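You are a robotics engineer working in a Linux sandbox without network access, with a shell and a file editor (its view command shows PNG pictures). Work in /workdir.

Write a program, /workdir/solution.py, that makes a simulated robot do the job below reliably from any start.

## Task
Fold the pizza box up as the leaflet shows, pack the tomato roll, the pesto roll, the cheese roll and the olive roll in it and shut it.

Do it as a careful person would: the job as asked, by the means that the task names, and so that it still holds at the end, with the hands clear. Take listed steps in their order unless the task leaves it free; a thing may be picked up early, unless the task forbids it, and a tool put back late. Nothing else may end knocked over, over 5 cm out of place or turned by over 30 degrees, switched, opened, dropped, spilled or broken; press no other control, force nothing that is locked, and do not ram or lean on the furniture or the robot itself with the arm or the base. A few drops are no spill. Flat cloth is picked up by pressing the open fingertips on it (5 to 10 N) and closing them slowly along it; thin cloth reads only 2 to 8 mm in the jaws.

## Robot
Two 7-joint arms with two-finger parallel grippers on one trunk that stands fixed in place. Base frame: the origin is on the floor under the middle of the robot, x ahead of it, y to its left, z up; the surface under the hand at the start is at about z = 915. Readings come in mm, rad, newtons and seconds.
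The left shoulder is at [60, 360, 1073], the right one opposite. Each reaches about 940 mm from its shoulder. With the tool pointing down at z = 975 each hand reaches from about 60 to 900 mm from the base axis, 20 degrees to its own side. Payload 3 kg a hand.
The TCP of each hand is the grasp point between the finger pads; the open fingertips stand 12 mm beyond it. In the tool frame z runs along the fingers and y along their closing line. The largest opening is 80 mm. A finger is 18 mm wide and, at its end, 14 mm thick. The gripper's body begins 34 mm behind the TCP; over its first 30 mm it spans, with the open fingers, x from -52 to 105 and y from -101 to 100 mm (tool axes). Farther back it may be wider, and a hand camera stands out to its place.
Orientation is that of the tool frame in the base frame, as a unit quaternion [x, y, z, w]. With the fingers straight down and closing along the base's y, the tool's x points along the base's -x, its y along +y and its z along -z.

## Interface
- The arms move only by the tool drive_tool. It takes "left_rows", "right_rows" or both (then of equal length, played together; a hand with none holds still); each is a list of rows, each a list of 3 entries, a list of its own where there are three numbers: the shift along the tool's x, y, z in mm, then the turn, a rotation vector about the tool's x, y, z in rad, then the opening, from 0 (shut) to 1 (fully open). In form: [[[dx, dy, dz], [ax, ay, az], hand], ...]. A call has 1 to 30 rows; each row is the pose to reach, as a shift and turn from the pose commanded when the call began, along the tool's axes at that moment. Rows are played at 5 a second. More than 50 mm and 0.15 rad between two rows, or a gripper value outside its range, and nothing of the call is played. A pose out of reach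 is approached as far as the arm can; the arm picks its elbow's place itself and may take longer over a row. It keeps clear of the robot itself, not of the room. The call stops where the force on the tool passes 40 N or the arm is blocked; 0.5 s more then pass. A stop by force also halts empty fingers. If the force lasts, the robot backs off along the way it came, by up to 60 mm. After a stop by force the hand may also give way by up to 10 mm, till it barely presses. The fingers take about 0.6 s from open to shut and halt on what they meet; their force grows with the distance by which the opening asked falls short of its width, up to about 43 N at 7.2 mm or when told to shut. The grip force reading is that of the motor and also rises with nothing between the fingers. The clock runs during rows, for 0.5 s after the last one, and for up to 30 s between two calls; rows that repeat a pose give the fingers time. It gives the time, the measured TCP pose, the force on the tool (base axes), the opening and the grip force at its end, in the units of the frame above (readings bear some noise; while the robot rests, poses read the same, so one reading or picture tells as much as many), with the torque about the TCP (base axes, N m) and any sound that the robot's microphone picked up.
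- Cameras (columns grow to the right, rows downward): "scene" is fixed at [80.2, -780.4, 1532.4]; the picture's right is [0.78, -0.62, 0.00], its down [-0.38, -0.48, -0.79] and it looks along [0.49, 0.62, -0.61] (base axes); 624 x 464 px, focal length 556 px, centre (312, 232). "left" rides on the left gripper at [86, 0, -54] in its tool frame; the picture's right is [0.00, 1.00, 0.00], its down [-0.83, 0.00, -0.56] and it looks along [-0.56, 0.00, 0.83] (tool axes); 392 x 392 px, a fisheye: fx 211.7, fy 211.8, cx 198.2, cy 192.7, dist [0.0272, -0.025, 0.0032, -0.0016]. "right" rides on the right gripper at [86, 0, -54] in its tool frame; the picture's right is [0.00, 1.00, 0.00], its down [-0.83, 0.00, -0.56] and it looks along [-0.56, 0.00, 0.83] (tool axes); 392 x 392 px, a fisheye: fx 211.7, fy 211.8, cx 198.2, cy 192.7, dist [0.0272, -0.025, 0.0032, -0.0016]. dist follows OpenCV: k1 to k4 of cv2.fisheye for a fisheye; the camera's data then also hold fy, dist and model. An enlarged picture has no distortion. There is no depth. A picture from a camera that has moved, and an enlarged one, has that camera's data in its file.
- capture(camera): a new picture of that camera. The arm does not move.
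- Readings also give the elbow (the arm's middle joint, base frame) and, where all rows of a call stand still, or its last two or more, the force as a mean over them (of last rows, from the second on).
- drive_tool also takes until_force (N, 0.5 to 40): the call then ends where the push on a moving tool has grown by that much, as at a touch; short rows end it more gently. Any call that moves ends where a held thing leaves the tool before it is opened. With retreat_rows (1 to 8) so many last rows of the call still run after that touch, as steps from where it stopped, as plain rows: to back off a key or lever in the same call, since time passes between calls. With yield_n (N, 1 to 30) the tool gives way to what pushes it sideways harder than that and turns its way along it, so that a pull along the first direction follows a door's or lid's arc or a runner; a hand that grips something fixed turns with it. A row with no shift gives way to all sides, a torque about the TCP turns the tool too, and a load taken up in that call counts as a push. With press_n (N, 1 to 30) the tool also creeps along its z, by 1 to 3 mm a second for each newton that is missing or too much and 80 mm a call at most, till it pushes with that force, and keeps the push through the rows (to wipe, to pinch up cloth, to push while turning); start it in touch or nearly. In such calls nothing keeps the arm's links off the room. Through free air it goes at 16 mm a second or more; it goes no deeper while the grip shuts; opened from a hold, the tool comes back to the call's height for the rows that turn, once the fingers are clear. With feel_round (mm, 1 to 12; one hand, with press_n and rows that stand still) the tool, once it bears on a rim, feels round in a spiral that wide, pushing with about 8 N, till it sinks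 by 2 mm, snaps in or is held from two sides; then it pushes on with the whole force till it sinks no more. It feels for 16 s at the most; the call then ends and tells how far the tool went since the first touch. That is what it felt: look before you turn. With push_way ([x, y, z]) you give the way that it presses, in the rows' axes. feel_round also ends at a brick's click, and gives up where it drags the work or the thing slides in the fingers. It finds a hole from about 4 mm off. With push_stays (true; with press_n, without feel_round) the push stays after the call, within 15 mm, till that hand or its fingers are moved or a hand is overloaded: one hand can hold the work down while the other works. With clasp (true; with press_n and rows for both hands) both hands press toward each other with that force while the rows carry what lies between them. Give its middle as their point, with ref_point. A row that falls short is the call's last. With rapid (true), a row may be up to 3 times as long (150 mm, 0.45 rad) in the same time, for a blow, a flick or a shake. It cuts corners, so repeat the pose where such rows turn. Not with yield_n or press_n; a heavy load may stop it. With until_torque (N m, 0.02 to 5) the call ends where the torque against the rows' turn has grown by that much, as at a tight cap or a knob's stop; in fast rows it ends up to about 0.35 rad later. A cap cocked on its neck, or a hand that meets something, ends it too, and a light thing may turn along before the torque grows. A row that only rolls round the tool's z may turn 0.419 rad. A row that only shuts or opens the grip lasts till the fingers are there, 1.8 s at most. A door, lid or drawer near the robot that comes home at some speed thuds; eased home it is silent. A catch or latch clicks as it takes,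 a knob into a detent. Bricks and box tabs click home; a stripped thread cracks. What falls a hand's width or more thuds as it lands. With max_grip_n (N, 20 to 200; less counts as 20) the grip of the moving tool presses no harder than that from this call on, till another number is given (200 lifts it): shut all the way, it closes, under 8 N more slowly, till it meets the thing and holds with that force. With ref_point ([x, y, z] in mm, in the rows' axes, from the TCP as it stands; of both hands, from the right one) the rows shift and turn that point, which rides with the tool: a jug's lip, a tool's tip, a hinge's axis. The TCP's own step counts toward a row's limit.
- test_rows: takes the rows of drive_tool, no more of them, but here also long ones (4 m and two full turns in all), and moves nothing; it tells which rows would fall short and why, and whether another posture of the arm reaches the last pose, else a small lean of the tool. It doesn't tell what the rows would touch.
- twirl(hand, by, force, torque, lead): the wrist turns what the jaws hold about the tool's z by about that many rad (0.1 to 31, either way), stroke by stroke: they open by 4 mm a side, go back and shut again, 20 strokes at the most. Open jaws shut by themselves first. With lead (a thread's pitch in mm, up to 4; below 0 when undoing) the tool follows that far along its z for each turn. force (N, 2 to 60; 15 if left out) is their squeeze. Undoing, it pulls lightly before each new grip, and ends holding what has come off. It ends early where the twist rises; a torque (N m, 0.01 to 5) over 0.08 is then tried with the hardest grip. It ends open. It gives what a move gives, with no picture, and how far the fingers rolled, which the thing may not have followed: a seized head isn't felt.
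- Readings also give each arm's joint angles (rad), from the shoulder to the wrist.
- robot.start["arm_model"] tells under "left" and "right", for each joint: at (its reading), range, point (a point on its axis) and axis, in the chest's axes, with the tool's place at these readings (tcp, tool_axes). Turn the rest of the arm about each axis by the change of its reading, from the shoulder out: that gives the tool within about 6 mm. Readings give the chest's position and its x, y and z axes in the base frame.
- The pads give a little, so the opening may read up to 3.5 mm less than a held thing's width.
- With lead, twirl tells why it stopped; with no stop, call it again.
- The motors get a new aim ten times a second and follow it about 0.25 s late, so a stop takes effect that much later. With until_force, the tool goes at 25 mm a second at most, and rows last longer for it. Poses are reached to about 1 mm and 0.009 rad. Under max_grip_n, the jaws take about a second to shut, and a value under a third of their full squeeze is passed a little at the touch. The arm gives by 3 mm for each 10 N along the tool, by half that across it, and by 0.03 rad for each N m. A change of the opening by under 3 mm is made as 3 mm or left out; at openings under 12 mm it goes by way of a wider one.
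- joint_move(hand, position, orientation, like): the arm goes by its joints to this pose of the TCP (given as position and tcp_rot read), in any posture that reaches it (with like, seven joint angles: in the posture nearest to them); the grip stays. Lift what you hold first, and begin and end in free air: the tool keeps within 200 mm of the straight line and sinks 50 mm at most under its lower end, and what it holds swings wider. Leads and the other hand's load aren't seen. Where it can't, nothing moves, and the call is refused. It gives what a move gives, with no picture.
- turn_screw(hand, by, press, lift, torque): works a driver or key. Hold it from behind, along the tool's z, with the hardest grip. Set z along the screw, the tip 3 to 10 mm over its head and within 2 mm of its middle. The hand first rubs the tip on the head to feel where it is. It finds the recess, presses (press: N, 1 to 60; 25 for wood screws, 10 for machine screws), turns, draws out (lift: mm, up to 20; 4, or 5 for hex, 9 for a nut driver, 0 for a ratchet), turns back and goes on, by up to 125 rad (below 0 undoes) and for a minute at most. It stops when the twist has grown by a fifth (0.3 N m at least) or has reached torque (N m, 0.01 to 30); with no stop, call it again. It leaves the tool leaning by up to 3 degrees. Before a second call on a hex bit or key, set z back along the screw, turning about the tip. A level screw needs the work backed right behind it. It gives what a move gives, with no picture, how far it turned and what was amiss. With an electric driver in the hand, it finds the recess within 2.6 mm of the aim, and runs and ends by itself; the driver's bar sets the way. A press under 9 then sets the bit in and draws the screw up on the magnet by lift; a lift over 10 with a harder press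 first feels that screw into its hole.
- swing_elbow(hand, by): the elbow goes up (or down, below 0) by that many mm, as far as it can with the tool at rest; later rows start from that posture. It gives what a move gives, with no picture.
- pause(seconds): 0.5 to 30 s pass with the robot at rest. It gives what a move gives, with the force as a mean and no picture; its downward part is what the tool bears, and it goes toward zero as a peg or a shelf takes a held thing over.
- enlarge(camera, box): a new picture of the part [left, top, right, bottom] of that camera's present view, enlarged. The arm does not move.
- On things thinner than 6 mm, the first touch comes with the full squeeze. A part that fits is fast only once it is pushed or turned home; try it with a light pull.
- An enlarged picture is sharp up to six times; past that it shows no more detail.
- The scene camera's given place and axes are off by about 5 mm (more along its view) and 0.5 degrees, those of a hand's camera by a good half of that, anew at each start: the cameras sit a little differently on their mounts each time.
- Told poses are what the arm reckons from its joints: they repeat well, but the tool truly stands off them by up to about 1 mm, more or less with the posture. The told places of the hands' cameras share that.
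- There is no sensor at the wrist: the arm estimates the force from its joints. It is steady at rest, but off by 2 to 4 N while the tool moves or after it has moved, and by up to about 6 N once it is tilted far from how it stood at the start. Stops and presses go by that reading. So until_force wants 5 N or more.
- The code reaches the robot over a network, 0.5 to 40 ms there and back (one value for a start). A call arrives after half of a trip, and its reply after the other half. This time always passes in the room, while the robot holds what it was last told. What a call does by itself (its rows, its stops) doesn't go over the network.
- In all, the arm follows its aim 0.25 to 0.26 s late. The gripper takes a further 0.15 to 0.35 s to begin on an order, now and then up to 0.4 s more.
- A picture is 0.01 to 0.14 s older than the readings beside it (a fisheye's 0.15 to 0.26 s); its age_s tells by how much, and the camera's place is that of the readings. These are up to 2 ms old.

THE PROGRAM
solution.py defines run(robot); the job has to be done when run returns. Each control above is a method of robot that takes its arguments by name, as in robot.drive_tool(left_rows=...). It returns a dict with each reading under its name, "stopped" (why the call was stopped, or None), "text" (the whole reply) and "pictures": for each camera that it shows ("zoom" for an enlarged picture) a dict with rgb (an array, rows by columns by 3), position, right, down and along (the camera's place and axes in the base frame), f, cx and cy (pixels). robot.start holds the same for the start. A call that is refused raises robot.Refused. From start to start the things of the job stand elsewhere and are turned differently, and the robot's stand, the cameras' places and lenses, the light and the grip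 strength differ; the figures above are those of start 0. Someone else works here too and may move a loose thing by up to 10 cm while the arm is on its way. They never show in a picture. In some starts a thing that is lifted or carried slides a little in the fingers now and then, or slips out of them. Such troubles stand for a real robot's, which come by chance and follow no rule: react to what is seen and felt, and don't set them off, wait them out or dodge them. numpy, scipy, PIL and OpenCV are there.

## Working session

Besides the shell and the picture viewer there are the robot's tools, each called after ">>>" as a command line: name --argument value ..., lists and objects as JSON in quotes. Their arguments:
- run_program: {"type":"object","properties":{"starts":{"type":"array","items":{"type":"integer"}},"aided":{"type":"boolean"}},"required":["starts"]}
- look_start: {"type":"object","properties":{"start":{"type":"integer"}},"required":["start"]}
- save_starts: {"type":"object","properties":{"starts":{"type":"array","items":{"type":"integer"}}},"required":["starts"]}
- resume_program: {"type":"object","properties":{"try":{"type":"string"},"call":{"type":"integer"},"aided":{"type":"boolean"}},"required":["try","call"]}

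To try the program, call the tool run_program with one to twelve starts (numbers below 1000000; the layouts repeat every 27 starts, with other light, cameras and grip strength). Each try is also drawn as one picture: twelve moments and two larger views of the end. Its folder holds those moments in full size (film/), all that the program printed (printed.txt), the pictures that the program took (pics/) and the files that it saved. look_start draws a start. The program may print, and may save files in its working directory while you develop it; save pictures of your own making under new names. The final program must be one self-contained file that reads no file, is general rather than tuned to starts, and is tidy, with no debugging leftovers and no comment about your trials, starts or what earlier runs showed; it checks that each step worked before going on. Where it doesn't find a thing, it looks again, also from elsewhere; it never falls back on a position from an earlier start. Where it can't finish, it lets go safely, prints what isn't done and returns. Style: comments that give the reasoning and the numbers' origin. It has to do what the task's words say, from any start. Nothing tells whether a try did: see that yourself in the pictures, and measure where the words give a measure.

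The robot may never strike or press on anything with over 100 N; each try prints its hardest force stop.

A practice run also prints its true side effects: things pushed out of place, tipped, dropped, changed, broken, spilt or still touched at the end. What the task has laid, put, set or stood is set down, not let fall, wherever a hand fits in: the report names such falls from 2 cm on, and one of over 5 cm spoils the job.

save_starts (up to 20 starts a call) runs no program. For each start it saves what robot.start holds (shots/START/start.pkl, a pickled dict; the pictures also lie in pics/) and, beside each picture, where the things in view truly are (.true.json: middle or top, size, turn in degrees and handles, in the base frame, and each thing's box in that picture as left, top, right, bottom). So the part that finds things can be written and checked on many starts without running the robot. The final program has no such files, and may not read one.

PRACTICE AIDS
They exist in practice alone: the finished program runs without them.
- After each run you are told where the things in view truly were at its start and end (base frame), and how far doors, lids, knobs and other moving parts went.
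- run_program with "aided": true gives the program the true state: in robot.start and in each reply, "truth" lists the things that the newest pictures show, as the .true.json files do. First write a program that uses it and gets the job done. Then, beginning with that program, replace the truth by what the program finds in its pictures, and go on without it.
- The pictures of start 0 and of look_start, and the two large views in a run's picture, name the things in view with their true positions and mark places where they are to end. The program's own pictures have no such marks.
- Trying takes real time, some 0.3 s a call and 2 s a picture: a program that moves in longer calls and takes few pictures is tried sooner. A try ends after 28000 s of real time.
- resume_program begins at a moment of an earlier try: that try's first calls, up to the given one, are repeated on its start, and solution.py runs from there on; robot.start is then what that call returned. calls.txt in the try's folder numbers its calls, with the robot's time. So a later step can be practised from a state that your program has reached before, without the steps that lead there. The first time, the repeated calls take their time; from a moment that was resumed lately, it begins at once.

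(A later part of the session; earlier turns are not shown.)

```bash
cd /workdir && sed -n 1,430p src/f_job.py
```

```text
# ------------------------------------------------------------------------------- the job

NEAR_SIDE, FAR_SIDE = ("side", NEAR), ("side", FAR)
OTHER = {"left": "right", "right": "left"}
TRIES = 4    # of each step
# Wall cabinets hang from 530 mm up, with handles 245 mm behind the counter's edge.  The wrist ends
# 300 mm above the fingertips, so these stay under HEADROOM unless they are within FORECOURT.
HEADROOM, FORECOURT = 215, 165
# Viewpoints: the hand, its camera's u and v, its height and its heading.  Each shows the panel
# in work against the counter and keeps clear of the hand that holds the box.
OVER_BLANK = ("right", 70, 120, 270, 0)
OVER_FAR_SIDE = ("right", 0, 110, 225, 30)
OVER_NEAR_SIDE = ("right", 80, 170, 225, 0)
OVER_FRONT = ("left", 50, -170, 230, -30)
OVER_BACK = ("right", 60, 200, 250, 30)
OVER_LID = ("right", 70, 240, 260, 20)
OVER_FLAP = ("right", 70, 295, 260, 25)
OVER_RAISED_LID = ("right", 120, 180, 340, 0)
OVER_INSIDE = ("right", 60, 20, 260, 0)


class Job:
    def __init__(self, robot):
        self.robot, self.arms = robot, Arms(robot)
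        self.troubles = (Trouble, robot.Refused)
        self.cameras = {hand: Camera.of(robot.start["pictures"][hand]) for hand in SHOULDERS}
        # The box's frame.  Till it is seen, this only centres the search.
        self.box = Frame(*self.arms.aim["right"].tip[:2], 180).moved(-80, 0)
        self.angles = {}       # its creases, as far as they are known
        self.unsure = {}       # those that the next look has to measure
        self.counter = None    # a frame on the counter's edge
        self.room = {}         # v in that frame where the free counter ends, at FRONT and BACK
        self.holder = None     # the hand that holds the box
        self.level = None      # while it tips the box, its pose from before
        self.packed = []       # the spots of the rolls that lie well in the box
        self.astray = []       # and of those that lie elsewhere in it

    def move(self, **orders):
        return self.arms.move(self.box, **orders)

    def at(self, hand):
        return self.arms.pose(hand, self.box)

    # -- looking

    def depth(self, u, v):
        """How far a spot lies behind the counter's edge."""
        return -self.counter.from_room(self.box.to_room([u, v, 0]))[0]

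    def within_room(self, hand, pose):
        """That pose, or the nearest one that the arm reaches and the cabinets allow."""
        if pose.tip[2] > HEADROOM and self.counter:
            pose = pose.shifted(max(0, self.depth(*pose.tip[:2]) - FORECOURT))
        elif pose.tip[2] > HEADROOM:
            pose = pose.shifted(z=HEADROOM - pose.tip[2])
        while stretch(hand, self.box, pose) > STRETCH[1] - 5:
            pose = pose.shifted(*10 * unit(self.box.from_room(SHOULDERS[hand]) - pose.tip)[:2])
        return pose

    def overlook(self, hand, u, v, height=270, heading=0):
        """A pose with the camera over (u, v), from where it sees 18 degrees back and 48 ahead."""
        tip = np.array([u, v, height]) - down(heading) @ CAMERA
        return self.within_room(hand, Pose(tip, down(heading), OPEN))

    def rest(self, hand):
        """Out of the other hand's way.  From any heading that the hand has had, the short way
        round to this one stays within the wrist's range."""
        v, heading = (400, 30) if hand == "right" else (-500, -30)
        pose = self.within_room(hand, Pose(np.array([70, v, 264]), down(heading), OPEN))
        self.move(**{hand: [pose]}, may_stop=SHORT)

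    def look(self, hand, pose):
        """A picture from there, once the arm has settled: pictures are a quarter second old."""
        self.move(**{hand: [pose]}, hold=2, may_stop=SHORT)
        self.arms.settle(hand)
        return View(self.robot.capture(camera=hand)["pictures"][hand], self.cameras[hand])

    def expect(self, name, angle, otherwise=None):
        """A crease is about to be worked; the next look tells what has come of it."""
        self.unsure[name] = otherwise or self.angles.get(name, 0)
        self.angles[name] = angle

    def fit(self, view, anywhere=False):
        """Take the box's place and its unsure creases from a view, if it shows them well."""
        ears = [name for name in self.unsure if name[0] == "ear"]
        others = {name: angle for name, angle in self.unsure.items() if name not in ears}
        fit = match_box(view, self.box, self.angles, others)
        if anywhere or fit.share < 0.75:    # it may have been moved
            reach, yaws = (320, span(-176, 180, 4)) if anywhere else (120, span(-32, 32, 4))
            guess = search_box(view, self.box, self.angles, reach, yaws)
            fit = max(fit, match_box(view, guess, self.angles, others), key=lambda f: f.share)
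        # A holding hand and the box's own shade hide up to half of the contour.
        if fit.share < 0.45 or fit.doubt > (2.5 if view.mount.any() else 8):
            return False
        self.box, self.angles, self.unsure = fit.frame, fit.angles, {}
        self.angles.update({ear: gauge_ear(view, self.box, self.angles, ear) for ear in ears})
        return True

    def locate(self, hand, u, v, height, heading):
        """Find the box from that viewpoint, or else from higher up or farther out."""
        for du, dz, anywhere in (0, 0, False), (-30, 40, False), (60, 60, True):
            view = self.look(hand, self.overlook(hand, u + du, v, height + dz, heading))
            if self.fit(view, anywhere):
                return view
        raise Trouble("the box doesn't show in the shape and place that it should have")

    def stands(self, name, least, viewpoint):
        """Whether a look shows that crease at this angle or more."""
        self.locate(*viewpoint)
        return self.angles.get(name, 0) >= least

    def calibrate(self, hand, viewpoints):
        """The camera sits some 3 mm off its told place, which is more than the folds allow.
        Views of the flat blank with the hand turned between them tell the two apart."""
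        views = [self.locate(hand, *viewpoint) for viewpoint in viewpoints]
        fit = fit_box(views, self.box, {}, calibrate=True)
        if fit.share < 0.8 or fit.doubt > 1.5 or np.any(np.abs(fit.mount) > 5 * MOUNT_ERROR):
            raise Trouble(f"the {hand} camera's views of the blank don't agree")
        self.cameras[hand].mount[:], self.box = fit.mount, fit.frame
        return views

    def survey(self):
        """Find the blank and the counter's edge."""
        def views():
            for hand in "right", "left":
                yield View(self.robot.start["pictures"][hand], self.cameras[hand])
            for u, v in (120, 0), (120, 200), (0, 100), (120, -150):
                yield self.look("right", self.overlook("right", u, v, 280))

        self.move(right=[self.within_room("right", self.at("right"))])
        if not any(self.fit(view, anywhere=True) for view in views()):
            raise Trouble("no flat pizza box is to be seen")
        if abs(wrap(self.box.yaw - 180)) > 60:
            raise Trouble("the blank doesn't lie with its lid to the right")
        self.calibrate("right", [(70, 30, 280, -10), (0, 170, 280, 80), (90, 130, 280, 0)])
        for u in 130, 220, 310, 60:
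            self.counter = find_counter(self.look("right", self.overlook("right", u, 60)), self.box)
            if self.counter:
                return
        raise Trouble("the counter's edge isn't to be seen")

    def measure_room(self):
        """How far the counter is free beyond the blank's two ends."""
        views = {BACK: self.look("right", self.overlook("right", 30, 350)),
                 FRONT: self.calibrate("left", [(70, -90, 250, 15), (20, -170, 250, -70)])[0]}
        for way, end in (BACK, 365), (FRONT, -207):
            start = self.counter.from_room(self.box.to_room([0, end, 0]))[1]
            self.room[way] = free_run(views[way], self.counter, start, way)

    # -- bringing the blank to the counter's edge

    def drag_blank(self, u, v):
        """Press on the base and draw it along by (u, v) in the counter's axes.  The fingers
        creep by a third, so a stroke is 100 mm at most, and up to 25 mm are added to it."""
        way = self.box.axes.T @ self.counter.axes @ [u, v, 0] * min(1, 100 / np.hypot(u, v))
        goal = self.box.moved(*way[:2])
        way *= 1 + min(0.4, 25 / np.linalg.norm(way))
        press = Pose(np.array([0, 20, 4]) - 0.2 * way, down(), OPEN)
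        self.move(right=[press.shifted(z=50), press.shifted(z=7)], step=30)
        self.move(right=[press], step=3)
        self.move(right=[press], hold=4, press_n=10, push_stays=True)
        self.move(right=[press.shifted(*way)], step=10, press_n=10)
        self.move(right=[press.shifted(*way).shifted(z=50)])
        self.box = goal

    def square_blank(self, skew):
        """A pressed blank won't turn, so two fingertips push back the end that is nearer the
        robot.  It then turns about a point on the other side of its centre of weight, at
        158 mm (its radius of gyration) squared over the push's arm."""
        edge, v, gap = (WING + FLAP, 240, 56) if skew < 0 else (134, -78, 66)
        pivot = np.array([0, BALANCE - 158 ** 2 / (v - BALANCE), 0])
        push = Pose([edge + HALF, v, MID], down(), gap)
        self.move(right=[push.shifted(10, z=60), push.shifted(10, z=10)], step=30)
        self.move(right=[push.shifted(10)], step=3)
        self.move(right=[push.turned(Z, -a, pivot) for a in span(0, skew, 2)], step=7)
        end = push.turned(Z, -skew, pivot)
        self.move(right=[end.shifted(5, z=3), end.shifted(5, z=60)], step=30)
        self.box = self.box.moved(0, pivot[1], -skew).moved(0, -pivot[1])

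    def overhang(self):
        """How far the near crease stands out over the drop, where the left hand is to grip."""
        return -self.depth(SIDE, -65)

    def bring_to_edge(self):
        """A flat card can't be pinched off the counter, so its near side has to overhang: with
        the crease 10 mm out.  A skew blank stays farther in till it is turned."""
        along = self.counter.from_room(self.box.to_room([0, BALANCE, 0]))[1]
        for _ in range(12):
            view = self.locate(*OVER_BLANK)
            if self.counter.from_room(view.place()[0])[0] < 5:    # else the counter's front shows
                self.counter = find_counter(view, self.box) or self.counter
            skew = wrap(self.box.yaw - self.counter.yaw)
            square = abs(skew) < 3.5
            u, v, _ = self.counter.from_room(self.box.to_room([0, BALANCE, 0]))
            u, v = 10 - (self.overhang() if square else u + SIDE + 1.2 * abs(skew)), along - v
            if np.hypot(u, v / 2) > (6 if square else 45):
                self.drag_blank(u, v)
            elif not square:
                self.square_blank(skew)
            else:
                return
        raise Trouble("the blank hasn't come to the counter's edge")

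    # -- holding the box and moving it about

    def grasp(self, hand, pose, layers):
        """Shut the fingers and check that so many layers of card are between them.  Jaws that
        stick on the way are opened a little and shut once more."""
        for _ in range(2):
            self.move(**{hand: [pose.opened(0)]}, hold=3, may_stop=GAVE_WAY)
            width = self.arms.width(hand)
            if -2 < width - 2 * MID * layers < 2.5:
                return
            self.move(**{hand: [pose.opened(max(12, width + 10))]}, hold=1)
        raise Trouble(f"the {hand} hand has shut to {width} mm on {layers} layers of card")

    def let_go(self):
        """A side that is held upright springs out by 20 degrees and would take the box along
        unless the hand opens wide."""
        hand, self.holder, self.level = self.holder, None, None
        if hand:
            springs = self.angles.get(NEAR_SIDE, 0) > 40 and self.angles.get("front", 0) < 75
            grip = self.at(hand).opened(56 if springs else 34)
            self.move(**{hand: [grip]}, hold=3)
            self.move(**{hand: [grip.shifted(*-60 * grip.axes[:, 2])]})
            if springs:
                self.expect(NEAR_SIDE, 56)

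    def take_overhang(self, press):
        """The left hand takes the overhanging near side by its faces.  The right one presses
        the blank down at `press`, so that the closing fingers can't shove it, and stays there."""
        self.rest("left")
        self.bring_to_edge()
        # The farther right the box lies, the more the hand has to slant to keep off the other arm.
        slant = np.clip((-20 - self.box.y) / 14, 6, 24)

        def grip(back=0):
            pose = side_grip("left", self.angles.get(NEAR_SIDE, 0), -65, slant, 28)
            return pose.shifted(*-back * pose.axes[:, 2])

        for pose in Pose([180, -200, 200], side_grip("left", 45, 0, slant, 0).axes, 28), grip(56):
            self.move(left=[pose])
            self.arms.raise_elbow("left")
        self.locate(*OVER_BLANK)
        if abs(self.overhang() - 10) > 9:
            raise Trouble("the blank has been moved")
        self.move(right=[Pose([-40, 110, 150], down(90), 0), press.shifted(z=50),
                         press.shifted(z=9)])
        self.move(right=[press], step=4)
        self.move(right=[press], hold=3, press_n=20, push_stays=True)
        self.move(left=[grip(56), grip()], step=15)
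        self.grasp("left", grip(), 1)
        self.holder = "left"

    def stop_pressing(self):
        self.move(right=[self.at("right").shifted(z=55), Pose([-40, 110, 170], down(90), OPEN)])

    def hold_overhang(self):
        if not self.holder:
            self.take_overhang(Pose([-40, 200, 6], down(180), 0))
            self.stop_pressing()

    def hold_near_side(self, hand, v, slant):
        """The shutting fingers stand the folded side up at 80 degrees."""
        if self.holder == hand and abs(self.at(hand).tip[1] - v) < 20:
            return
        changing = self.holder == hand
        self.let_go()
        if not changing:
            self.locate(*(OVER_FRONT if hand == "right" else OVER_NEAR_SIDE))
        grip = side_grip(hand, 80, v, slant, 66)
        low = grip.shifted(z=-5)
        self.move(**{hand: [grip.shifted(*-60 * grip.axes[:, 2])]})
        self.move(**{hand: [low]}, step=20)
        self.move(**{hand: [low.opened(gap) for gap in span(56, 14, 6)]}, may_stop=GAVE_WAY)
        self.grasp(hand, low, 1)
        self.move(**{hand: [grip.opened(0).shifted(z=3)]})    # the rising side has lifted the pads
        self.holder, self.angles[NEAR_SIDE] = hand, 80
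        self.unsure.pop(NEAR_SIDE, None)

    def hold_front_wall(self):
        if self.holder != "left":
            self.let_go()
            self.move(left=[front_grip(32, 75)], hold=2)
            self.move(left=[front_grip(32)], step=20)
            self.grasp("left", front_grip(0), 3)
            self.holder = "left"

    def tipped(self, *angles):
        """The holding hand's poses with the box tipped onto its front, which lifts the lid."""
        self.level = self.level or self.at(self.holder)
        return [self.level.turned(X, a, FRONT_CREASE - MID * (Y + Z)) for a in angles]

    def slide(self, front, back, viewpoint, left=(), right=(), depths=(60, 270)):
        """The holding hand slides the box to where it is square to the counter's edge, has `front`
        and `back` mm free either side of its middle and the hands reach these poses.  Of such
        places it takes the nearest one that has the near wall just on the counter."""
        def cost(place):
            u, v, _ = self.counter.from_room(place.to_room([0, 0, 0]))
            strains = strain("left", place, left) + strain("right", place, right)
            return abs(u + 90) + 0.7 * abs(v - here) + 20 * strains

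        here = self.counter.from_room(self.box.to_room([0, 0, 0]))[1]
        first = self.room[FRONT] + front
        place = min((self.counter.moved(-depth, along) for depth in span(*depths, 10)
                     for along in span(first, max(first, self.room[BACK] - back), 8)), key=cost)
        if np.hypot(place.x - self.box.x, place.y - self.box.y) > 9:
            self.arms.move(place, **{self.holder: [self.at(self.holder)]}, step=20, swing=0.05)
            self.box = place
            self.locate(*viewpoint)

    # -- the sides and their ears

    def start_far_side(self):
        """Lift the base to 50 degrees against the pressed far side.  Under its own weight that
        then keeps about 10: enough for a fingertip to take its edge along."""
        if self.holder:
            self.back_off()
        self.take_overhang(Pose([-100, 95, 6], turn(X, -18) @ down(180), 0))
        grip = self.level = self.at("left")
        self.expect(FAR_SIDE, 15)
        self.move(left=[lifted(grip, a, a) for a in span(5, 50, 5)], step=20, hold=10)
        self.move(left=[lifted(grip, a, max(a, 12)) for a in span(40, 0, 10)], step=30, hold=3)
        self.angles.update({NEAR_SIDE: 12, ("wing", FAR): 10})
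        self.stop_pressing()
        self.arms.raise_elbow("left")

    def fold_far_side(self):
        """To 146 degrees, from which it springs back to nearly 80."""
        self.hold_overhang()
        self.slide(214, 365, OVER_FAR_SIDE, right=[far_ear_push(FRONT, 0, 84, 16)],
                   depths=(40, SIDE - 10))
        start, passing = far_side_push(15).shifted(-14), Pose([-60, 60, 160], down(100), 0)
        self.expect(FAR_SIDE, 78)
        self.move(right=[passing, start.shifted(z=80)])
        self.move(right=[start], step=20)
        self.move(right=[far_side_push(a) for a in [*span(15, 60, 5), 68, 76, *span(85, 146, 9)]],
                  step=8, hold=20)
        self.move(right=[far_side_push(a) for a in (120, 100, 85, 70)]
                  + [Pose([-125, -15, 90], down(180), 0), passing.opened(OPEN)], step=25)

    def fold_ear(self, s, t):
        """To 127 degrees, from which it springs back to about 70."""
        if s == FAR:
            self.hold_overhang()
        elif t == BACK:
            self.hold_near_side("left", -65, 15)
        else:
            self.hold_near_side("right", 58, -25)
            self.locate(*OVER_FRONT)
        hand, side_angle = OTHER[self.holder], self.angles["side", s]
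        push = far_ear_push if s == FAR else near_ear_push
        start, end = push(t, 0, side_angle, off=16), push(t, 55, side_angle)
        self.expect(("ear", s, t), 70)
        self.move(**{hand: [start.shifted(z=90), start]})
        self.move(**{hand: [push(t, a, side_angle) for a in span(0, 127.5, 7.5)]},
                  step=14, swing=0.14, hold=12)
        self.move(**{hand: [push(t, a, side_angle) for a in span(113, 55, 14.5)]
                     + [end.shifted(z=80)]}, step=30, swing=0.14)

    def set_near_side(self, *angles, **orders):
        """The holding hand takes the near side through these angles."""
        grip, now = self.at(self.holder), self.angles[NEAR_SIDE]
        way = [grip.turned(-Y, a - now, NEAR_CREASE) for a in angles]
        self.move(**{self.holder: way}, **orders)
        self.angles[NEAR_SIDE] = angles[-1]

    def fold_near_side(self):
        """To 100 degrees.  It would spring back to 60, but a hand holds it at 80 from here on."""
        self.hold_overhang()
        aside = ("right", 30, 260, 230, 0)
        self.move(right=[self.overlook(*aside)])
        self.set_near_side(*span(self.angles[NEAR_SIDE], 66, 14), step=25)
        self.slide(214, 365, aside, left=[near_ear_push(FRONT, a, 80) for a in (0, 70, 127)],
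                   right=[side_grip("right", 80, 58, -25, 0), side_grip("right", 80, -45, -5, 0),
                          near_ear_push(BACK, 0, 80, 16)])
        self.set_near_side(78, 89, 100, step=25, hold=8)
        self.set_near_side(90, 80)

    # -- the front wall

    def start_front_wall(self):
        """Stand the box on its front wall at 55 degrees; that then keeps about 24.  The pads
        bear only 0.35 N m, so for this the side is held near the front."""
        self.hold_near_side("right", 58, -25)
        self.move(left=[self.overlook("left", 100, -480, 300, -60)])
        self.hold_near_side("right", -45, -5)
        self.level = self.at("right")
        way = [self.level.turned(X, a, FRONT_CREASE).shifted(z=min(1, a / 20))
               for a in span(0, 55, 5)]
        self.expect("front", 24)
        self.move(right=way, hold=10)
        self.move(right=way[::-1], step=30)
        self.hold_near_side("right", 58, -25)

    def raise_front_wall(self):
        """And bend the inner wall inward by 90 degrees."""
        way = [front_raise(a) for a in span(min(self.angles["front"], 60), 74, 6)]
        self.expect("front", 50)
        self.move(left=[way[0].shifted(v=-14, z=80), way[0].shifted(v=-14)])
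        self.move(left=way, step=12)
        self.set_near_side(90)
        self.move(left=[front_raise(a) for a in (80, 86, 90)], step=12, hold=3)
        self.move(left=[front_bend(b) for b in span(10, 90, 10)], step=8, hold=1)

    def raise_front_wall_again(self):
        """If it has sprung back, its inner wall is bent already and can't steer it."""
        way = [front_hook(a) for a in span(min(self.angles["front"], 60), 90, 6)]
        self.move(left=[way[0].shifted(v=-12, z=80), way[0].shifted(v=-12)])
        self.move(left=way[:-2], step=8)
        self.set_near_side(90)
        self.move(left=[*way[-2:], *(front_hook(90, lean) for lean in span(10, 40, 10))], step=8)
        self.move(left=[front_hook(90, 40, 44)], hold=3)
        self.move(left=[front_hook(90, lean, 44) for lean in span(35, 0, 5)])

    def roll_over(self):
        """Raise the front wall, bend the inner wall over the ears and pinch it down."""
        self.hold_near_side("right", 58, -25)
        self.slide(150, 365, OVER_FRONT, left=[front_grip(0, 80), front_grip(0, 4)],
                   right=[side_grip("right", 80, 58, -25, 0)])
        bent = self.angles.get("top", 0) + self.angles.get("inner", 0) > 50
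        if bent:
            self.raise_front_wall_again()
        else:
            self.raise_front_wall()
        for name in "front", "top", "inner":    # what they keep if the tabs don't catch
            self.expect(name, 48)
        self.arms.clicks = 0
        way = [front_pinch(b) for b in span(118 if bent else 96, 154, 7.5)]
        way += [front_grip(gap, way[-1].tip[2]).shifted(v=gap / 2 - 5) for gap in (23, 19)]
```

```bash
cd /workdir && sed -n 431,860p src/f_job.py
```

```text
        for pose in way:
            self.move(left=[pose], hold=1, may_stop=GAVE_WAY)
        self.seat_tabs()
        self.unsure = {}
        self.angles.update({NEAR_SIDE: 89, FAR_SIDE: 89, "top": 90, "inner": 90,
                            ("ear", NEAR, FRONT): 90, ("ear", FAR, FRONT): 90})
        self.expect("front", 90, otherwise=90)

    def seat_tabs(self):
        """Pinched shut, the inner wall's tabs scrape over the base to their slots, which takes
        20 N.  For a weak grip the fingers go as low as the palm allows, lean on the inner wall
        and let go in between.  Pressed down, each tab enters with a click."""
        grip = front_grip(0, 8.5).shifted(v=-2)
        for _ in range(8):
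            self.move(left=[grip], hold=8, may_stop=GAVE_WAY)
            width = self.arms.width("left")
            home = width < 10    # three layers of card are 9 mm
            if home:    # the outer pad slides in a light grip; the inner one takes its wall along
                self.move(left=[grip], hold=10, press_n=25, max_grip_n=20, may_stop=GAVE_WAY)
            self.move(left=[grip.opened(max(12, width + 3.5))], hold=2, max_grip_n=200)
            self.arms.settle("left")
            if home:    # the palm on the wall's top does the rest
                self.move(left=[self.at("left")], hold=10, press_n=20)
                self.move(left=[self.at("left").shifted(z=12)], hold=1)
                self.arms.settle("left")
            if self.arms.clicks >= 2:
                self.move(left=[front_grip(32)] * 3 + [front_grip(32, 80)], hold=2)
                return self.arms.settle("left")
        raise Trouble("the front wall's tabs haven't clicked home")

    # -- the back wall and the lid

    def pinch_back_ear(self, s):
        """The back wall can't sweep in an ear that stands at 70 degrees: it would lift it by its
        corner.  Pinched against its side, to 152 degrees, the ear keeps a right angle."""
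        astride = partial(ear_pinch, s)
        self.hold_front_wall()
        self.slide(118, 365, OVER_BACK, left=[front_grip(0)], depths=(60, 250),
                   right=[ear_pinch(side, 74, v, 46) for side in (NEAR, FAR) for v in (61, 122)])
        self.expect(("ear", s, BACK), 88)
        self.move(right=[astride(74, 122, 46, 80), astride(74, 122, 46)], step=30)
        self.move(right=[astride(74, 65, 46)], step=8)
        self.move(right=[astride(76, 63, 36)] * 3 + [astride(77.5, 61.5, 28)] * 3
                  + [astride(78, 61, 22)], hold=20)
        self.move(right=[astride(74, 65, 46)], hold=2)
        self.move(right=[astride(74, 115, 46), astride(74, 115, 46, 80)], step=20)

    def slide_for_hook(self, name, viewpoint):
        """Over the far wing the hand's body reaches 110 mm farther in than the lid does."""
        self.hold_front_wall()
        self.slide(118, 480, viewpoint, left=[front_grip(0)], right=hook_reach(name, 45),
                   depths=(60, 170 if name == ("wing", FAR) else 250))

    def raise_back_wall(self):
        """With the box tipped, a pad gets under the flap's end and takes lid and back wall up to
        97 degrees.  They sink back to about 33 under the lid's weight."""
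        self.slide_for_hook(("wing", FAR), OVER_BACK)
        start = hook(Y, LID_END + FLAP, (-83, 39), (7, 8))
        self.expect("back", 33)
        self.move(left=self.tipped(8), right=[start.shifted(z=120)], step=30)
        self.move(right=[start], step=25)
        self.move(right=[lid_end_hook(6)], step=8)
        self.move(left=self.tipped(7, 5, 3, 1, 0), right=[lid_end_hook(a) for a in span(9, 21, 3)])
        self.move(right=[lid_end_hook(a) for a in (26, 32, 38, *span(45, 97, 6.5))], hold=12)
        self.move(right=[lid_end_hook(a) for a in span(91, 45, 6.6)]
                  + [lid_end_hook(45).shifted(z=70)])

    def fold_on_lid(self, name):
        """One finger presses the lid flat; the other takes the panel's edge up on its pad's ledge
        and, closing, bends it.  The wings have to keep a right angle to find their way in between
        the sides; the flap is steered in by a finger, so 56 degrees will do."""
        def stairs(poses):    # the jaws make no step under 3 mm, so they move every other row
            return [pose.opened(poses[i | 1].gap) for i, pose in enumerate(poses)]

        stroke, result = (2.8, 56) if name == "flap" else (6, 90)
        self.slide_for_hook(name, OVER_RAISED_LID)
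        way = hook_approach(name, max(25, self.angles["back"] + 7))
        self.expect("back", 0)
        self.expect(name, result)
        self.move(left=self.tipped(10), right=way[:2])
        self.move(right=way[1:], step=25)
        self.move(right=[hook_on(name, (-65, 42), (25, 8))], step=6)
        self.move(left=self.tipped(0), hold=1)
        way = [hook_stroke(name, t) for t in np.linspace(0, stroke, 2 * int(2.5 * stroke) + 1)]
        self.move(right=[hook_on(name, (-67, 28), (25, 6)), hook_on(name, (-67.5, 16), (25, 5)),
                         hook_on(name, (-67.5, 8), (25, 4)), way[0]], step=5)
        press = dict(press_n=20, push_stays=True)
        self.move(right=way[:1], hold=5, **press)
        self.move(right=stairs(way[1:]), **press)
        self.move(right=way[-1:], hold=14, **press)
        self.move(right=stairs(way[-2:-14:-1]), **press)
        # Opened while they still press, the fingers would jam on the lid.
        off = way[-13].shifted(z=16)
        self.move(right=[off], step=8, hold=1)
        off = off.shifted(*4 * (PANELS[name][1] + Z)).opened(min(OPEN, off.gap + 24))
        self.move(right=[off.turned(X, a, BACK_CREASE)._replace(axes=turn(X, a / 2) @ off.axes)
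                         for a in (0, 10, 20)], step=30)

    def raise_lid(self):
        """Pressing the lid flat has undone the back wall's fold; this makes it good."""
        self.slide_for_hook("flap", OVER_LID)
        start, end = behind_lid(21).shifted(v=35, z=-5), behind_lid(45)
        self.expect("back", 34)
        self.move(left=self.tipped(15), right=[start.shifted(z=90), start], step=30)
        self.move(right=[behind_lid(21)], step=10)
        self.move(left=self.tipped(0), hold=1)
        self.move(right=[behind_lid(a) for a in span(27, 98.5, 6.5)], hold=12)
        self.move(right=[behind_lid(a) for a in span(91, 45, 6.6)]
                  + [end.shifted(v=30), end.shifted(v=60, z=100)])

    def set_box_down(self):
        """Where the left hand reaches into it, if it can, and both have room to shut it."""
        self.hold_front_wall()
        self.slide(145, 480, OVER_RAISED_LID, left=[front_stop(), *map(over_place, PLACES)],
                   right=[behind_lid(21), behind_lid(80), lid_pinch(11)], depths=(60, 160))
        self.let_go()
        self.count_packed()

    # -- the rolls

    def count_packed(self):
        self.rest("left")
        view = self.locate(*OVER_INSIDE)
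        rolls = find_rolls(view, self.box, (0, 0), 70)
        self.packed = [roll.spot for roll in rolls if is_packed(roll.spot)]
        self.astray = [roll.spot for roll in rolls if not is_packed(roll.spot)]
        return len(self.packed)

    def loose_rolls(self):
        """The rolls that are still to pack, in the task's order.  They lie where the free counter
        ends; one that was moved or has fallen is looked for all the way to the box."""
        wanted, rolls = [*FILLINGS.values()][len(self.packed):], []
        u, v, _ = self.box.from_room(self.counter.to_room([-120, self.room[FRONT] - 100, 0]))
        for hand, around, heading in (("left", (u, v), 0), ("left", (u, v / 2), -20),
                                      ("left", (u, v - 120), -50), ("right", (0, -40), 0)):
            self.rest(OTHER[hand])
            eye = around + 70 * ray(heading)
            view = self.look(hand, self.overlook(hand, *eye, 260, heading))
            for roll in find_rolls(view, self.box, around, 200):
                if not is_packed(roll.spot) and all(
                        np.linalg.norm(roll.spot - other.spot) > ROLL for other in rolls):
                    rolls.append(roll)
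            if len(rolls) >= len(wanted):
                break
        if not rolls:
            raise Trouble("no loose roll is to be seen")
        _, order = linear_sum_assignment([[np.linalg.norm(roll.hue - hue) for roll in rolls]
                                          for hue in wanted])
        return [rolls[i].spot for i in order]

    def roll_grip(self, spot, others):
        """The fingers close along the counter where they have room to.  Far in on the counter,
        the hand leans forward, clear of whatever stands at the back."""
        heading = max(span(-97.5, 60, 7.5),
                      key=lambda h: min(6, finger_room(spot, h, others)) - abs(h) / 45)
        return heading, np.clip((self.depth(*spot) - 160) / 4, 0, 14)

    def pack_roll(self):
        """Pack the next roll, on the place that leaves the rest within reach too."""
        def effort(hand, spot, place):
            poses = [over_roll(spot, *self.roll_grip(spot, [])), over_place(place)]
            return (hand == "right") + strain(hand, self.box, poses)

        spots = self.astray or self.loose_rolls()
        free = [p for p in PLACES if not any(np.all(p * spot > 0) for spot in self.packed)]
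        _, places = linear_sum_assignment([[min(effort(hand, spot, place) for hand in SHOULDERS)
                                            for place in free] for spot in spots])
        spot, place = spots[0], free[places[0]]
        hand = min(SHOULDERS, key=lambda h: effort(h, spot, place))
        self.rest(OTHER[hand])
        source = self.pick_roll(hand, spot, spots[1:] + self.packed)
        try:
            self.carry_roll(hand, source, over_place(place))
        except Trouble:
            if self.arms.holds(hand):
                self.carry_roll(hand, self.at(hand), source)
            raise

    def pick_roll(self, hand, spot, others):
        """Two more looks on the way down, as someone may move it or its neighbours meanwhile."""
        heading, lean = self.roll_grip(spot, others)
        self.move(**{hand: [over_roll(spot, heading, lean).shifted(z=170)]})
        for height in 90, 30:
            view = self.look(hand, over_roll(spot, heading, lean).shifted(z=height))
            spots = sorted((roll.spot for roll in find_rolls(view, self.box, spot, 90)),
                           key=lambda found: np.linalg.norm(found - spot))
            if not spots or np.linalg.norm(spots[0] - spot) > 15:
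                raise Trouble("the roll is no longer where it was")
            spot = spots[0]
            if finger_room(spot, heading, spots[1:]) < 1.5:
                raise Trouble("the fingers have no room beside the roll")
        grip = over_roll(spot, heading, lean)
        self.move(**{hand: [grip.shifted(z=25)]})
        self.move(**{hand: [grip]}, step=5, until_force=8)
        # 2 mm under its width a roll gives 1 N, which holds it.  Jaws that meet resistance short
        # of their order squeeze far harder, which would dent it.  Asked to close by 2.2 mm they
        # close by 3, so from just outside the roll they are past the order when they meet it.
        self.move(**{hand: [grip.opened(2 * ROLL + 1)]})
        for _ in range(2):
            grip = grip.opened(self.arms.width(hand) - 2.2)
            self.move(**{hand: [grip]}, hold=2, may_stop=GAVE_WAY)
            if self.arms.holds(hand):
                return grip
        raise Trouble("the fingers don't close on the roll")

    def carry_roll(self, hand, source, target):
        """No higher than the other rolls and the walls call for, in case it slips."""
        def carried(part):
            spot = (source.tip + part * (target.tip - source.tip))[:2]
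            height = np.interp(np.abs(spot).max(), [135, 165], [68, 42])
            return Pose(np.r_[spot, height], source.axes, held.gap)

        held = target.opened(source.gap)
        way = [carried(part) for part in span(0, 1, 0.1)]
        self.move(**{hand: way[:1]}, step=15)
        if not self.arms.holds(hand):
            raise Trouble("the fingers have come up empty")
        self.move(**{hand: [*way, way[-1]._replace(axes=target.axes), held.shifted(z=22)]}, step=30)
        self.move(**{hand: [held]}, step=5, until_force=8, may_stop=TOUCHED)
        if self.at(hand).tip[2] > held.tip[2] + 12:
            raise Trouble("something lies where the roll is to go")
        free = self.at(hand).opened(2 * ROLL + 7)
        self.move(**{hand: [free]}, hold=3)
        self.move(**{hand: [free.shifted(z=90)]})

    # -- shutting

    def bend_lid(self):
        """Raise the lid, and bend its own crease by 52 degrees with the fingertips low on it, where
        they can't tip the box.  It then stands upright and leaves a hand room behind it."""
        def low(wall_angle, slope):
            return edges_on(on_lid(wall_angle, slope, 70), -40)

        self.move(right=[behind_lid(a) for a in span(21, 79.5, 6.5)], step=25)
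        self.move(right=[edges_on((131, 176), -40), low(80, 100), low(90, 90)], step=15)
        self.move(right=[low(90, slope) for slope in span(83, 38, 7.5)], step=10, hold=12)
        self.move(right=[low(90, slope) for slope in span(45, 90, 15)]
                  + [low(70, 110), low(70, 110).shifted(v=110)], step=20)

    def lower_lid(self):
        """One finger brings the lid down to 17 degrees; the other ends behind the back wall."""
        def pushing(wall_angle, slope, distance):
            return in_file(on_lid(wall_angle, slope, distance), behind=FINGER)

        def sinking(slope):
            rise = np.tan(np.radians(slope))
            return in_file(np.array([30.5, 51 + 61 * rise + max(0, 13 * rise - 7.5)]))

        way = [pushing(a, 155 - a, 64) for a in span(45, 90, 7.5)]
        self.move(right=[way[0].shifted(v=70), way[0]])
        self.move(right=way, step=15)
        self.move(right=[pushing(90, slope, 70) for slope in span(59, 41, 6)] + [sinking(35)],
                  step=8)
        self.move(right=[sinking(slope) for slope in (29, 23, 19)] + [lid_pinch(17)], step=5)

    def tuck_flap(self):
        """The left fingertips push the flap behind the front wall and follow it down till it has
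        entered.  They aim 4 mm deeper than that takes, as both arms give.  A flap that lands on the
        wall instead holds the right hand up by 3 mm."""
        def on_flap(slope, angle, deeper):
            return edges_on(on_lid(90, slope, LID) - MID * frontward(slope + 90) + [deeper, 0]
                            + 15 * frontward(angle - 90) + MID * frontward(angle), 45)

        slopes = span(16, 10.6, 0.9)
        self.move(left=[edges_on((-118, 48), 60), edges_on((-118, 95), 50)], step=25)
        for deeper in 4, 7, 10:
            self.move(left=[edges_on((-98, 100), 45)], right=[lid_pinch(17)], step=15, hold=1)
            self.move(left=[on_flap(17, a, deeper) for a in span(58, -5, 7)], step=3, hold=1)
            free = self.arms.lag("right")[2]
            self.move(left=[on_flap(slope, -5, deeper) for slope in slopes],
                      right=[lid_pinch(slope) for slope in slopes], hold=1)
            entered = self.arms.lag("right")[2] - free < 2
            self.move(left=[on_flap(10.6, -5, -20).shifted(z=2)], step=5)
            if entered:
                return
        raise Trouble("the flap doesn't get behind the front wall")

    def press_lid(self):
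        """Down to the walls' height; then the right hand leaves upward, as it would have to if
        the lid came up behind it."""
        self.move(left=[edges_on(point, 55) for point in ((-105, 115), (-62, 115), (-62, 104))],
                  step=20)
        self.move(left=[edges_on((-62, 63), 55)], step=5, until_force=14, may_stop=TOUCHED, hold=10)
        off = lid_pinch(11).shifted(v=15, z=5)
        self.move(left=[edges_on((-62, 90), 55), edges_on((-150, 200), 55)],
                  right=[off, off.shifted(z=150), self.within_room("right", off.shifted(z=215))])

    def shut(self):
        for name in {"back", "lid"} & self.angles.keys():
            self.expect(name, self.angles[name], otherwise=40)
        self.locate(*OVER_RAISED_LID)
        straight, start = self.angles.get("lid", 0) < 15, behind_lid(21).shifted(v=20)
        self.move(right=[start.shifted(z=150), start] if straight else [start.shifted(z=150)])
        self.move(left=[Pose([0, -130, 150], turn(X, 30) @ down(45), OPEN),
                        edges_on((-115, 100), 60), edges_on((-110, 46), 60)])
        self.move(left=[front_stop()], step=8)
        self.expect("lid", 92, otherwise=40)
        self.expect("back", 88, otherwise=40)
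        if straight:
            self.bend_lid()
        self.lower_lid()
        self.tuck_flap()
        self.press_lid()

    def is_shut(self):
        """A lid whose flap hasn't entered springs open, or stands 13 degrees ajar on the flap."""
        self.locate("right", 130, 40, 320, 0)
        return self.angles["back"] + self.angles.get("lid", 0) >= 171

    def push_box_in(self):
        """For the left hand to reach into it, the box may have had to overhang the edge."""
        if self.depth(SIDE, 0) < 3:
            way = self.depth(SIDE + 15, 0)
            push = Pose([SIDE + MID + HALF, 0, 20], down(), OPEN)
            self.move(right=[push.shifted(12, z=100), push.shifted(12)])
            self.move(right=[push.shifted(way)], step=8)
            self.move(right=[push.shifted(way + 12), push.shifted(way + 12, z=120)])
            self.box = self.box.moved(way, 0)

    # -- the order of work, and what to do when a step fails

    def steps(self):
        """Title, action and check of each step.  The least angles are two thirds to five sixths
        of what the card keeps; with less, the step after wouldn't work."""
        def crease(name, least, viewpoint):
            return partial(self.stands, name, least, viewpoint)

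        def ear(s, t, viewpoint):
            return partial(self.fold_ear, s, t), crease(("ear", s, t), 45, viewpoint)

        def back_ear(s):
            return partial(self.pinch_back_ear, s), crease(("ear", s, BACK), 78, OVER_BACK)

        def on_the_lid(name, least, viewpoint):
            return partial(self.fold_on_lid, name), crease(name, least, viewpoint)

        return [
            ("find the blank", self.survey, None),
            ("draw the blank to the counter's edge", self.bring_to_edge, None),
            ("measure the free counter", self.measure_room, None),
            ("start the far side", self.start_far_side, crease(FAR_SIDE, 5, OVER_FAR_SIDE)),
            ("fold up the far side", self.fold_far_side, crease(FAR_SIDE, 65, OVER_FAR_SIDE)),
            ("fold in the far front ear", *ear(FAR, FRONT, OVER_FAR_SIDE)),
            ("fold in the far back ear", *ear(FAR, BACK, OVER_FAR_SIDE)),
            ("fold up the near side", self.fold_near_side, crease(NEAR_SIDE, 45, OVER_NEAR_SIDE)),
            ("fold in the near back ear", *ear(NEAR, BACK, OVER_NEAR_SIDE)),
            ("fold in the near front ear", *ear(NEAR, FRONT, OVER_FRONT)),
            ("start the front wall", self.start_front_wall, crease("front", 14, OVER_FRONT)),
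            ("roll the front wall over", self.roll_over, crease("front", 75, OVER_FRONT)),
            ("square the near back ear", *back_ear(NEAR)),
            ("square the far back ear", *back_ear(FAR)),
            ("raise the back wall", self.raise_back_wall, crease("back", 20, OVER_RAISED_LID)),
            ("fold in the far wing", *on_the_lid(("wing", FAR), 75, OVER_LID)),
            ("fold in the near wing", *on_the_lid(("wing", NEAR), 75, OVER_LID)),
            ("fold in the flap", *on_the_lid("flap", 40, OVER_FLAP)),
            ("raise the lid", self.raise_lid, crease("back", 24, OVER_RAISED_LID)),
            ("set the box down", self.set_box_down, None),
            *[(f"pack the {filling} roll", self.pack_roll, lambda n=n: self.count_packed() > n)
              for n, filling in enumerate(FILLINGS)],
            ("shut the lid", self.shut, self.is_shut),
            ("push the box onto the counter", self.push_box_in,
             lambda: self.is_shut() and self.depth(SIDE, 0) > 0),
        ]

    def withdraw(self, hand):
        """Open, draw back along the fingers, rise and go aside, as far as each of these can go."""
        pose = self.at(hand).opened(min(OPEN, self.arms.width(hand) + 16))
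        back = pose.shifted(*-50 * pose.axes[:, 2] * (pose.tip[2] < HEADROOM - 50))
        for way in [pose] * 4, [back], [back.shifted(z=max(0, HEADROOM - back.tip[2]))]:
            with suppress(*self.troubles):
                self.move(**{hand: way}, step=25)
        if self.counter:
            with suppress(*self.troubles):
                self.rest(hand)

    def back_off(self):
        """Clear the working hand, set the box level and let go of it."""
        last = self.holder or "left"
        self.withdraw(OTHER[last])
        with suppress(*self.troubles):
            if self.holder and self.level:
                self.move(**{last: [self.level]}, step=20)
        with suppress(*self.troubles):
            self.let_go()
        self.withdraw(last)
        if NEAR_SIDE in self.angles and self.angles.get("front", 0) < 75:    # it springs back
            self.expect(NEAR_SIDE, min(58, self.angles[NEAR_SIDE]))

    def attempt(self, title, action, check):
        """Do a step till its check passes.  A step without one raises Trouble if it fails.  After
        trouble, the check also finds the box anew, and the step takes the hold that it needs."""
        for _ in range(TRIES):
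            try:
                action()
                self.level = None
                if not check or check():
                    return
                print(f"{title}: the look shows it undone")
            except self.troubles as trouble:
                print(f"{title}: {trouble}")
                self.back_off()
                if check and check():
                    return
                if not check and self.counter:
                    self.locate(*OVER_INSIDE)
        raise Trouble(f"it has failed {TRIES} times")


def run(robot):
    job = Job(robot)
    steps = job.steps()
    for done, step in enumerate(steps):
        try:
            job.attempt(*step)
        except job.troubles as trouble:
            job.back_off()
            print(f"Gave up, as {trouble}.  Not done:", "; ".join(s[0] for s in steps[done:]))
            return
    print("The box is folded, packed and shut.")
```

```bash
cd /workdir && grep -n -B12 -A6 '!!' runs/077_start12/log.txt | cut -c1-220 | head -60; cat dev/dry2.py | head -80; wc -l dev/fake.py
```

```text
203-  at [ 616.5 -210.6  179.4] depth 89.0
204-    m190 raise_back_wall:1318 t377 L [ 34.7 -91.   18.9] e [-0.1  0.4 -1.5] F [ 1.1  1.  -1.5] w 9.5 g 23.5 R [  1.  320.7 141. ] e [ 1.   0.1 -0.1] F [-1.7 -1.   0.8] w 79.9 g 0.1  
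205-    m191 raise_back_wall:1319 t379 R [  0.3 320.9  20.6] e [ 0.3  0.3 -0.5] F [-1.2 -1.2  0.9] w 79.9 g 0.1  
206-    m192 raise_back_wall:1320 t380 R [  0.2 296.6  18. ] e [0.2 1.4 0.4] F [-0.5  4.   1.3] w 79.9 g 0.1  
207-    m193 raise_back_wall:1321 t382 L [ 34.7 -88.   18.3] e [-0.1  0.5 -1.7] F [ 0.6 -0.4  0.6] w 9.5 g 22.7 R [  0.6 283.6  71. ] e [0.6 0.1 0. ] F [-0.3  1.8 -0.2] w 79.9 g 0.0  
208-    m194 raise_back_wall:1322 t387 R [  1.2  34.5 266.8] e [1.2 0.5 0.1] F [0.1 0.7 1.5] w 79.9 g 0.0  
209-    m195 raise_back_wall:1323 t390 R [  1.  228.1 227.6] e [ 1.   0.2 -0.2] F [-0.6  0.4  0.4] w 79.9 g 0.1  
210-    m196 look:902 t391 R [ 35.5 180.3 274.2] e [1.5 0.3 0.2] F [-1.4  1.6  0.3] w 79.9 g 0.1  
211-  #197 fit ok [ 616.5 -212.2  179.7] share 0.75 doubt 0.4 back:31/ true-est u 0.5 v -1.2 yaw 0.3 tilt 0 | front=90 inner=92 Fbe=86 Ffe=90 Fside=89 flap=1 Nbe=88 Nfe=90 Nside=89 top=89
212-== fold in the far wing call 197 t 391
213-  at [ 616.5 -212.2  179.7] depth 89.0
214-    m198 fold_on_lid:1338 t396 L [ 34.  -93.4  18.9] e [-0.5  0.4 -1.3] F [ 1.5  1.9 -0.8] w 9.2 g 23.0 R [-80.9 195.9 159.7] e [ 5.6  1.  49.6] F [-1.2  0.8 -0.5] w 79.9 g 0.1 STOP stopped in row 14 (left hand): the
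215:!! fold in the far wing: stopped in row 14 (left hand): the arm was blocked (arm near the other arm); the commanded pose is now the measured one
216-    m199 withdraw:1629 t397 R [-80.8 195.1 160.9] e [ 0.1 -0.8  1.2] F [-0.6  1.9 -0.3] w 79.9 g 0.1  
217-    m200 withdraw:1629 t398 R [-96.9 182.5 206.1] e [ 0.6 -0.7  1. ] F [ 0.4  2.  -0.9] w 79.9 g 0.1  
218-    m201 withdraw:1629 t399 R [-97.3 182.5 216.5] e [ 0.2 -0.7  1.5] F [-0.7  1.9 -0.2] w 79.9 g 0.1  
219-    m202 rest:898 t403 R [ 69.9 399.5 265.3] e [-0.1 -0.5  1.3] F [-0.6  0.8  0.1] w 79.9 g 0.1  
220-    m203 back_off:1640 t404 L [ 34.9 -90.4  19.8] e [ 0.4 -0.1 -0.2] F [ 0.8  0.  -1.5] w 9.5 g 22.8  
221-    m204 let_go:1052 t405 L [ 35.  -90.5  19.6] e [ 0.5 -0.2 -0.4] F [ 1.6  0.3 -1.3] w 34.3 g 0.2  
--
406-    m402 tuck_flap:1531 t753 L [   0.3 -106.3   61.9] e [ 0.3 -1.2  0. ] F [ 2.   2.  -1.6] w 79.4 g 0.1  
407-    m403 press_lid:1539 t755 L [  0.6 -68.4  97.5] e [ 0.6 -1.2  0.9] F [ 0.8  0.3 -0.8] w 79.4 g 0.1  
408-    m404 press_lid:1541 t759 L [  0.4 -68.7  56.4] e [ 0.4 -1.5  0.8] F [ 2.3  0.9 -0.3] w 79.4 g 0.1  
409-    m405 press_lid:1543 t762 L [  -0.3 -157.6  192.8] e [-0.3 -2.4  0.2] F [ 2.1  1.4 -0.8] w 79.4 g 0.1 R [ -0.7  71.6 268.6] e [-0.7  0.2 -0. ] F [-2.  -0.4  0.2] w 79.9 g 0.0  
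410-    m406 look:902 t764 R [ 43.5  39.9 254.3] e [-0.5 -0.1  0.3] F [-0.8  0.9 -0.5] w 79.9 g 0.1  
411-  #407 fit ok [ 586.9 -167.3  179.7] share 0.95 doubt 0.4 lid:88/93.3 back:88/ true-est u -0.1 v -1.3 yaw 0.3 tilt 0 | front=89 inner=92 Ffe=90 lid=93 flap=86 Nbe=90 Nfe=90 Nwing=90 top=87
412-== push the box onto the counter call 407 t 764
413-    m408 push_box_in:1573 t766 R [109.1   0.5  20.3] e [0.1 0.5 0.3] F [-0.7  0.8  0.3] w 79.9 g 0.1  
414-    m409 push_box_in:1574 t768 R [54.9  0.3 20.3] e [-0.1  0.3  0.3] F [-0.5  0.6  0.4] w 79.9 g 0.1  
415-    m410 push_box_in:1575 t770 R [ 66.5   0.6 140.1] e [-0.4  0.6  0.1] F [-1.1  1.1 -1.3] w 79.9 g 0.0  
416-    m411 look:902 t771 R [ 44.5  40.3 254.8] e [0.5 0.3 0.8] F [-0.   0.2 -0.3] w 79.9 g 0.0  
417-  #412 fit ok [ 630.8 -166.5  179.2] share 0.90 doubt 0.4 true-est u -0.2 v -0.5 yaw 0.8 tilt 0 | front=89 inner=92 Ffe=90 lid=93 flap=86 Nfe=90 Nwing=90 Nside=89 top=87
418:!! The box is folded, packed and shut.
419-  end t 771.4 back=87 front=89 inner=92 Fside=89 lid=93 Nwing=90 Nside=89 top=87
# dry2.py [all] START[,dy] ... : kinematic dry run of the real program (vision stubbed)
import sys,os,json,traceback; sys.path.insert(0,'/workdir/dev'); from fake import *
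XE={0:435,1:585,2:585,3:385,4:435,5:535,6:285,7:535,8:585,9:535,10:485,11:385,12:535,13:585}
src=''.join(open(f'/workdir/src/{f}.py').read().rstrip('\n')+'\n\n\n' for f in('a_model','b_vision','c_things','d_arms','e_poses','f_job'))
every='all' in sys.argv; LIM=float(os.environ.get('G',20))
for a in [a for a in sys.argv[1:] if a!='all']:
    n=int(a.split(',')[0]); dy=int(a.split(',')[1]) if ',' in a else 0; T={}
    for c in('scene','left','right'):
        for t in json.load(open(f'/workdir/shots/{n}/pics/000_{c}.true.json'))['things']: T[t['name']]=t
    b=T['pizza box']; B=(b['centre'][0],b['centre'][1]+dy,b['yaw']); rolls=np.array([T[k+' roll']['centre'][:2] for k in('tomato','pesto','cheese','olive')])+[0,dy]; xe=XE[n]
    G={}; exec(src,G); f=Fake(n,B,xe); J=G['Job']; Fr=G['Frame']; tinedge=rolls[:,1].min()-60; print('start',a,B,xe)
    def survey(s): s.box=Fr(*B); s.counter=Fr(xe,B[1],180); [s.locate('right',*v) for v in[(70,30,280,-10),(0,170,280,80),(90,130,280,0)]]
    J.survey=survey
    def fit(s,*a,**k): s.unsure={}; return True
    J.fit=fit; G['View']=lambda *a: None
    J.calibrate=lambda s,h,vs: [s.locate(h,*v) for v in vs]
    G['free_run']=lambda v,c,st,w: c.from_room([xe,tinedge if w<0 else tinedge-640,915])[1]
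    def bte(s):
        s.locate(*G['OVER_BLANK'])
        if abs(s.overhang()-10)>1: s.drag_blank(30,0); s.box=Fr(xe+76.5,B[1],180); s.locate(*G['OVER_BLANK'])
    J.bring_to_edge=bte
    def grasp(s,h,p,t): s.move(**{h:[p.opened(0)]},hold=3); s.arms.clicks+=2
    J.grasp=grasp; J.seat_tabs=lambda s: s.move(left=[G['front_grip'](0,4),G['front_grip'](32,80)]); G['Arms'].width=lambda s,h: min(80,s.aim[h].gap if hasattr(s,'aim') else 80); G['Arms'].holds=lambda s,h: True
    R=[np.r_[p,915] for p in rolls]
    G['find_rolls']=lambda v,fr,ar,reach: [G['Roll'](fr.from_room(p)[:2],np.array(h)) for p,h in zip(R,G['FILLINGS'].values()) if np.abs(fr.from_room(p)[:2]-ar).max()<reach]
    cr=J.carry_roll
    def carry(s,h,src_,tg):
        cr(s,h,src_,tg); i=np.argmin([np.linalg.norm(s.box.from_room(p)[:2]-src_.tip[:2]) for p in R]); R[i]=s.box.to_room(tg.tip*[1,1,0])
        st=[round(G['stretch'](h,s.box,p)) for p in(src_,tg)]
        if h=='right' or max(st)>700: print('   roll',i,h,tg.tip[:2],st)
    J.carry_roll=carry
    dt=f.drive_tool
    def dt2(**k):
        r=dt(**k); g,err,lim,low=f.res; st=[x for x in traceback.extract_stack() if x.name not in('move','look','locate','dt2','rest','stands')][-1]
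        ss={h:G['stretch'](h,Fr(0,0,0),job.arms.pose(h,Fr(0,0,0))) for h in('left','right')}
        if every or g[0]<LIM or max(err.values())>1 or min(low.values())<5 or min(ss.values())<222: print('  ',cur[:22],st.name,f.rep,f'stretch {min(ss.values()):.0f}' if min(ss.values())<222 else '',where(f,job.box) if os.environ.get('W') else '')
        return r
    f.drive_tool=dt2; sl=J.slide; moves=[]
    def sl2(s,*a,**k):
        b=s.box; sl(s,*a,**k)
        if b is not s.box: moves.append(f'{cur.split()[-2][:4]}{cur.split()[-1][:4]}:{s.box.x-xe:.0f},{s.box.y:.0f}')
    J.slide=sl2; job=J(f)
    for cur,act,chk in job.steps():
        act(); job.level=None
        assert not chk or chk(),cur
    print('   t',round(f.t),*moves)
79 dev/fake.py
```

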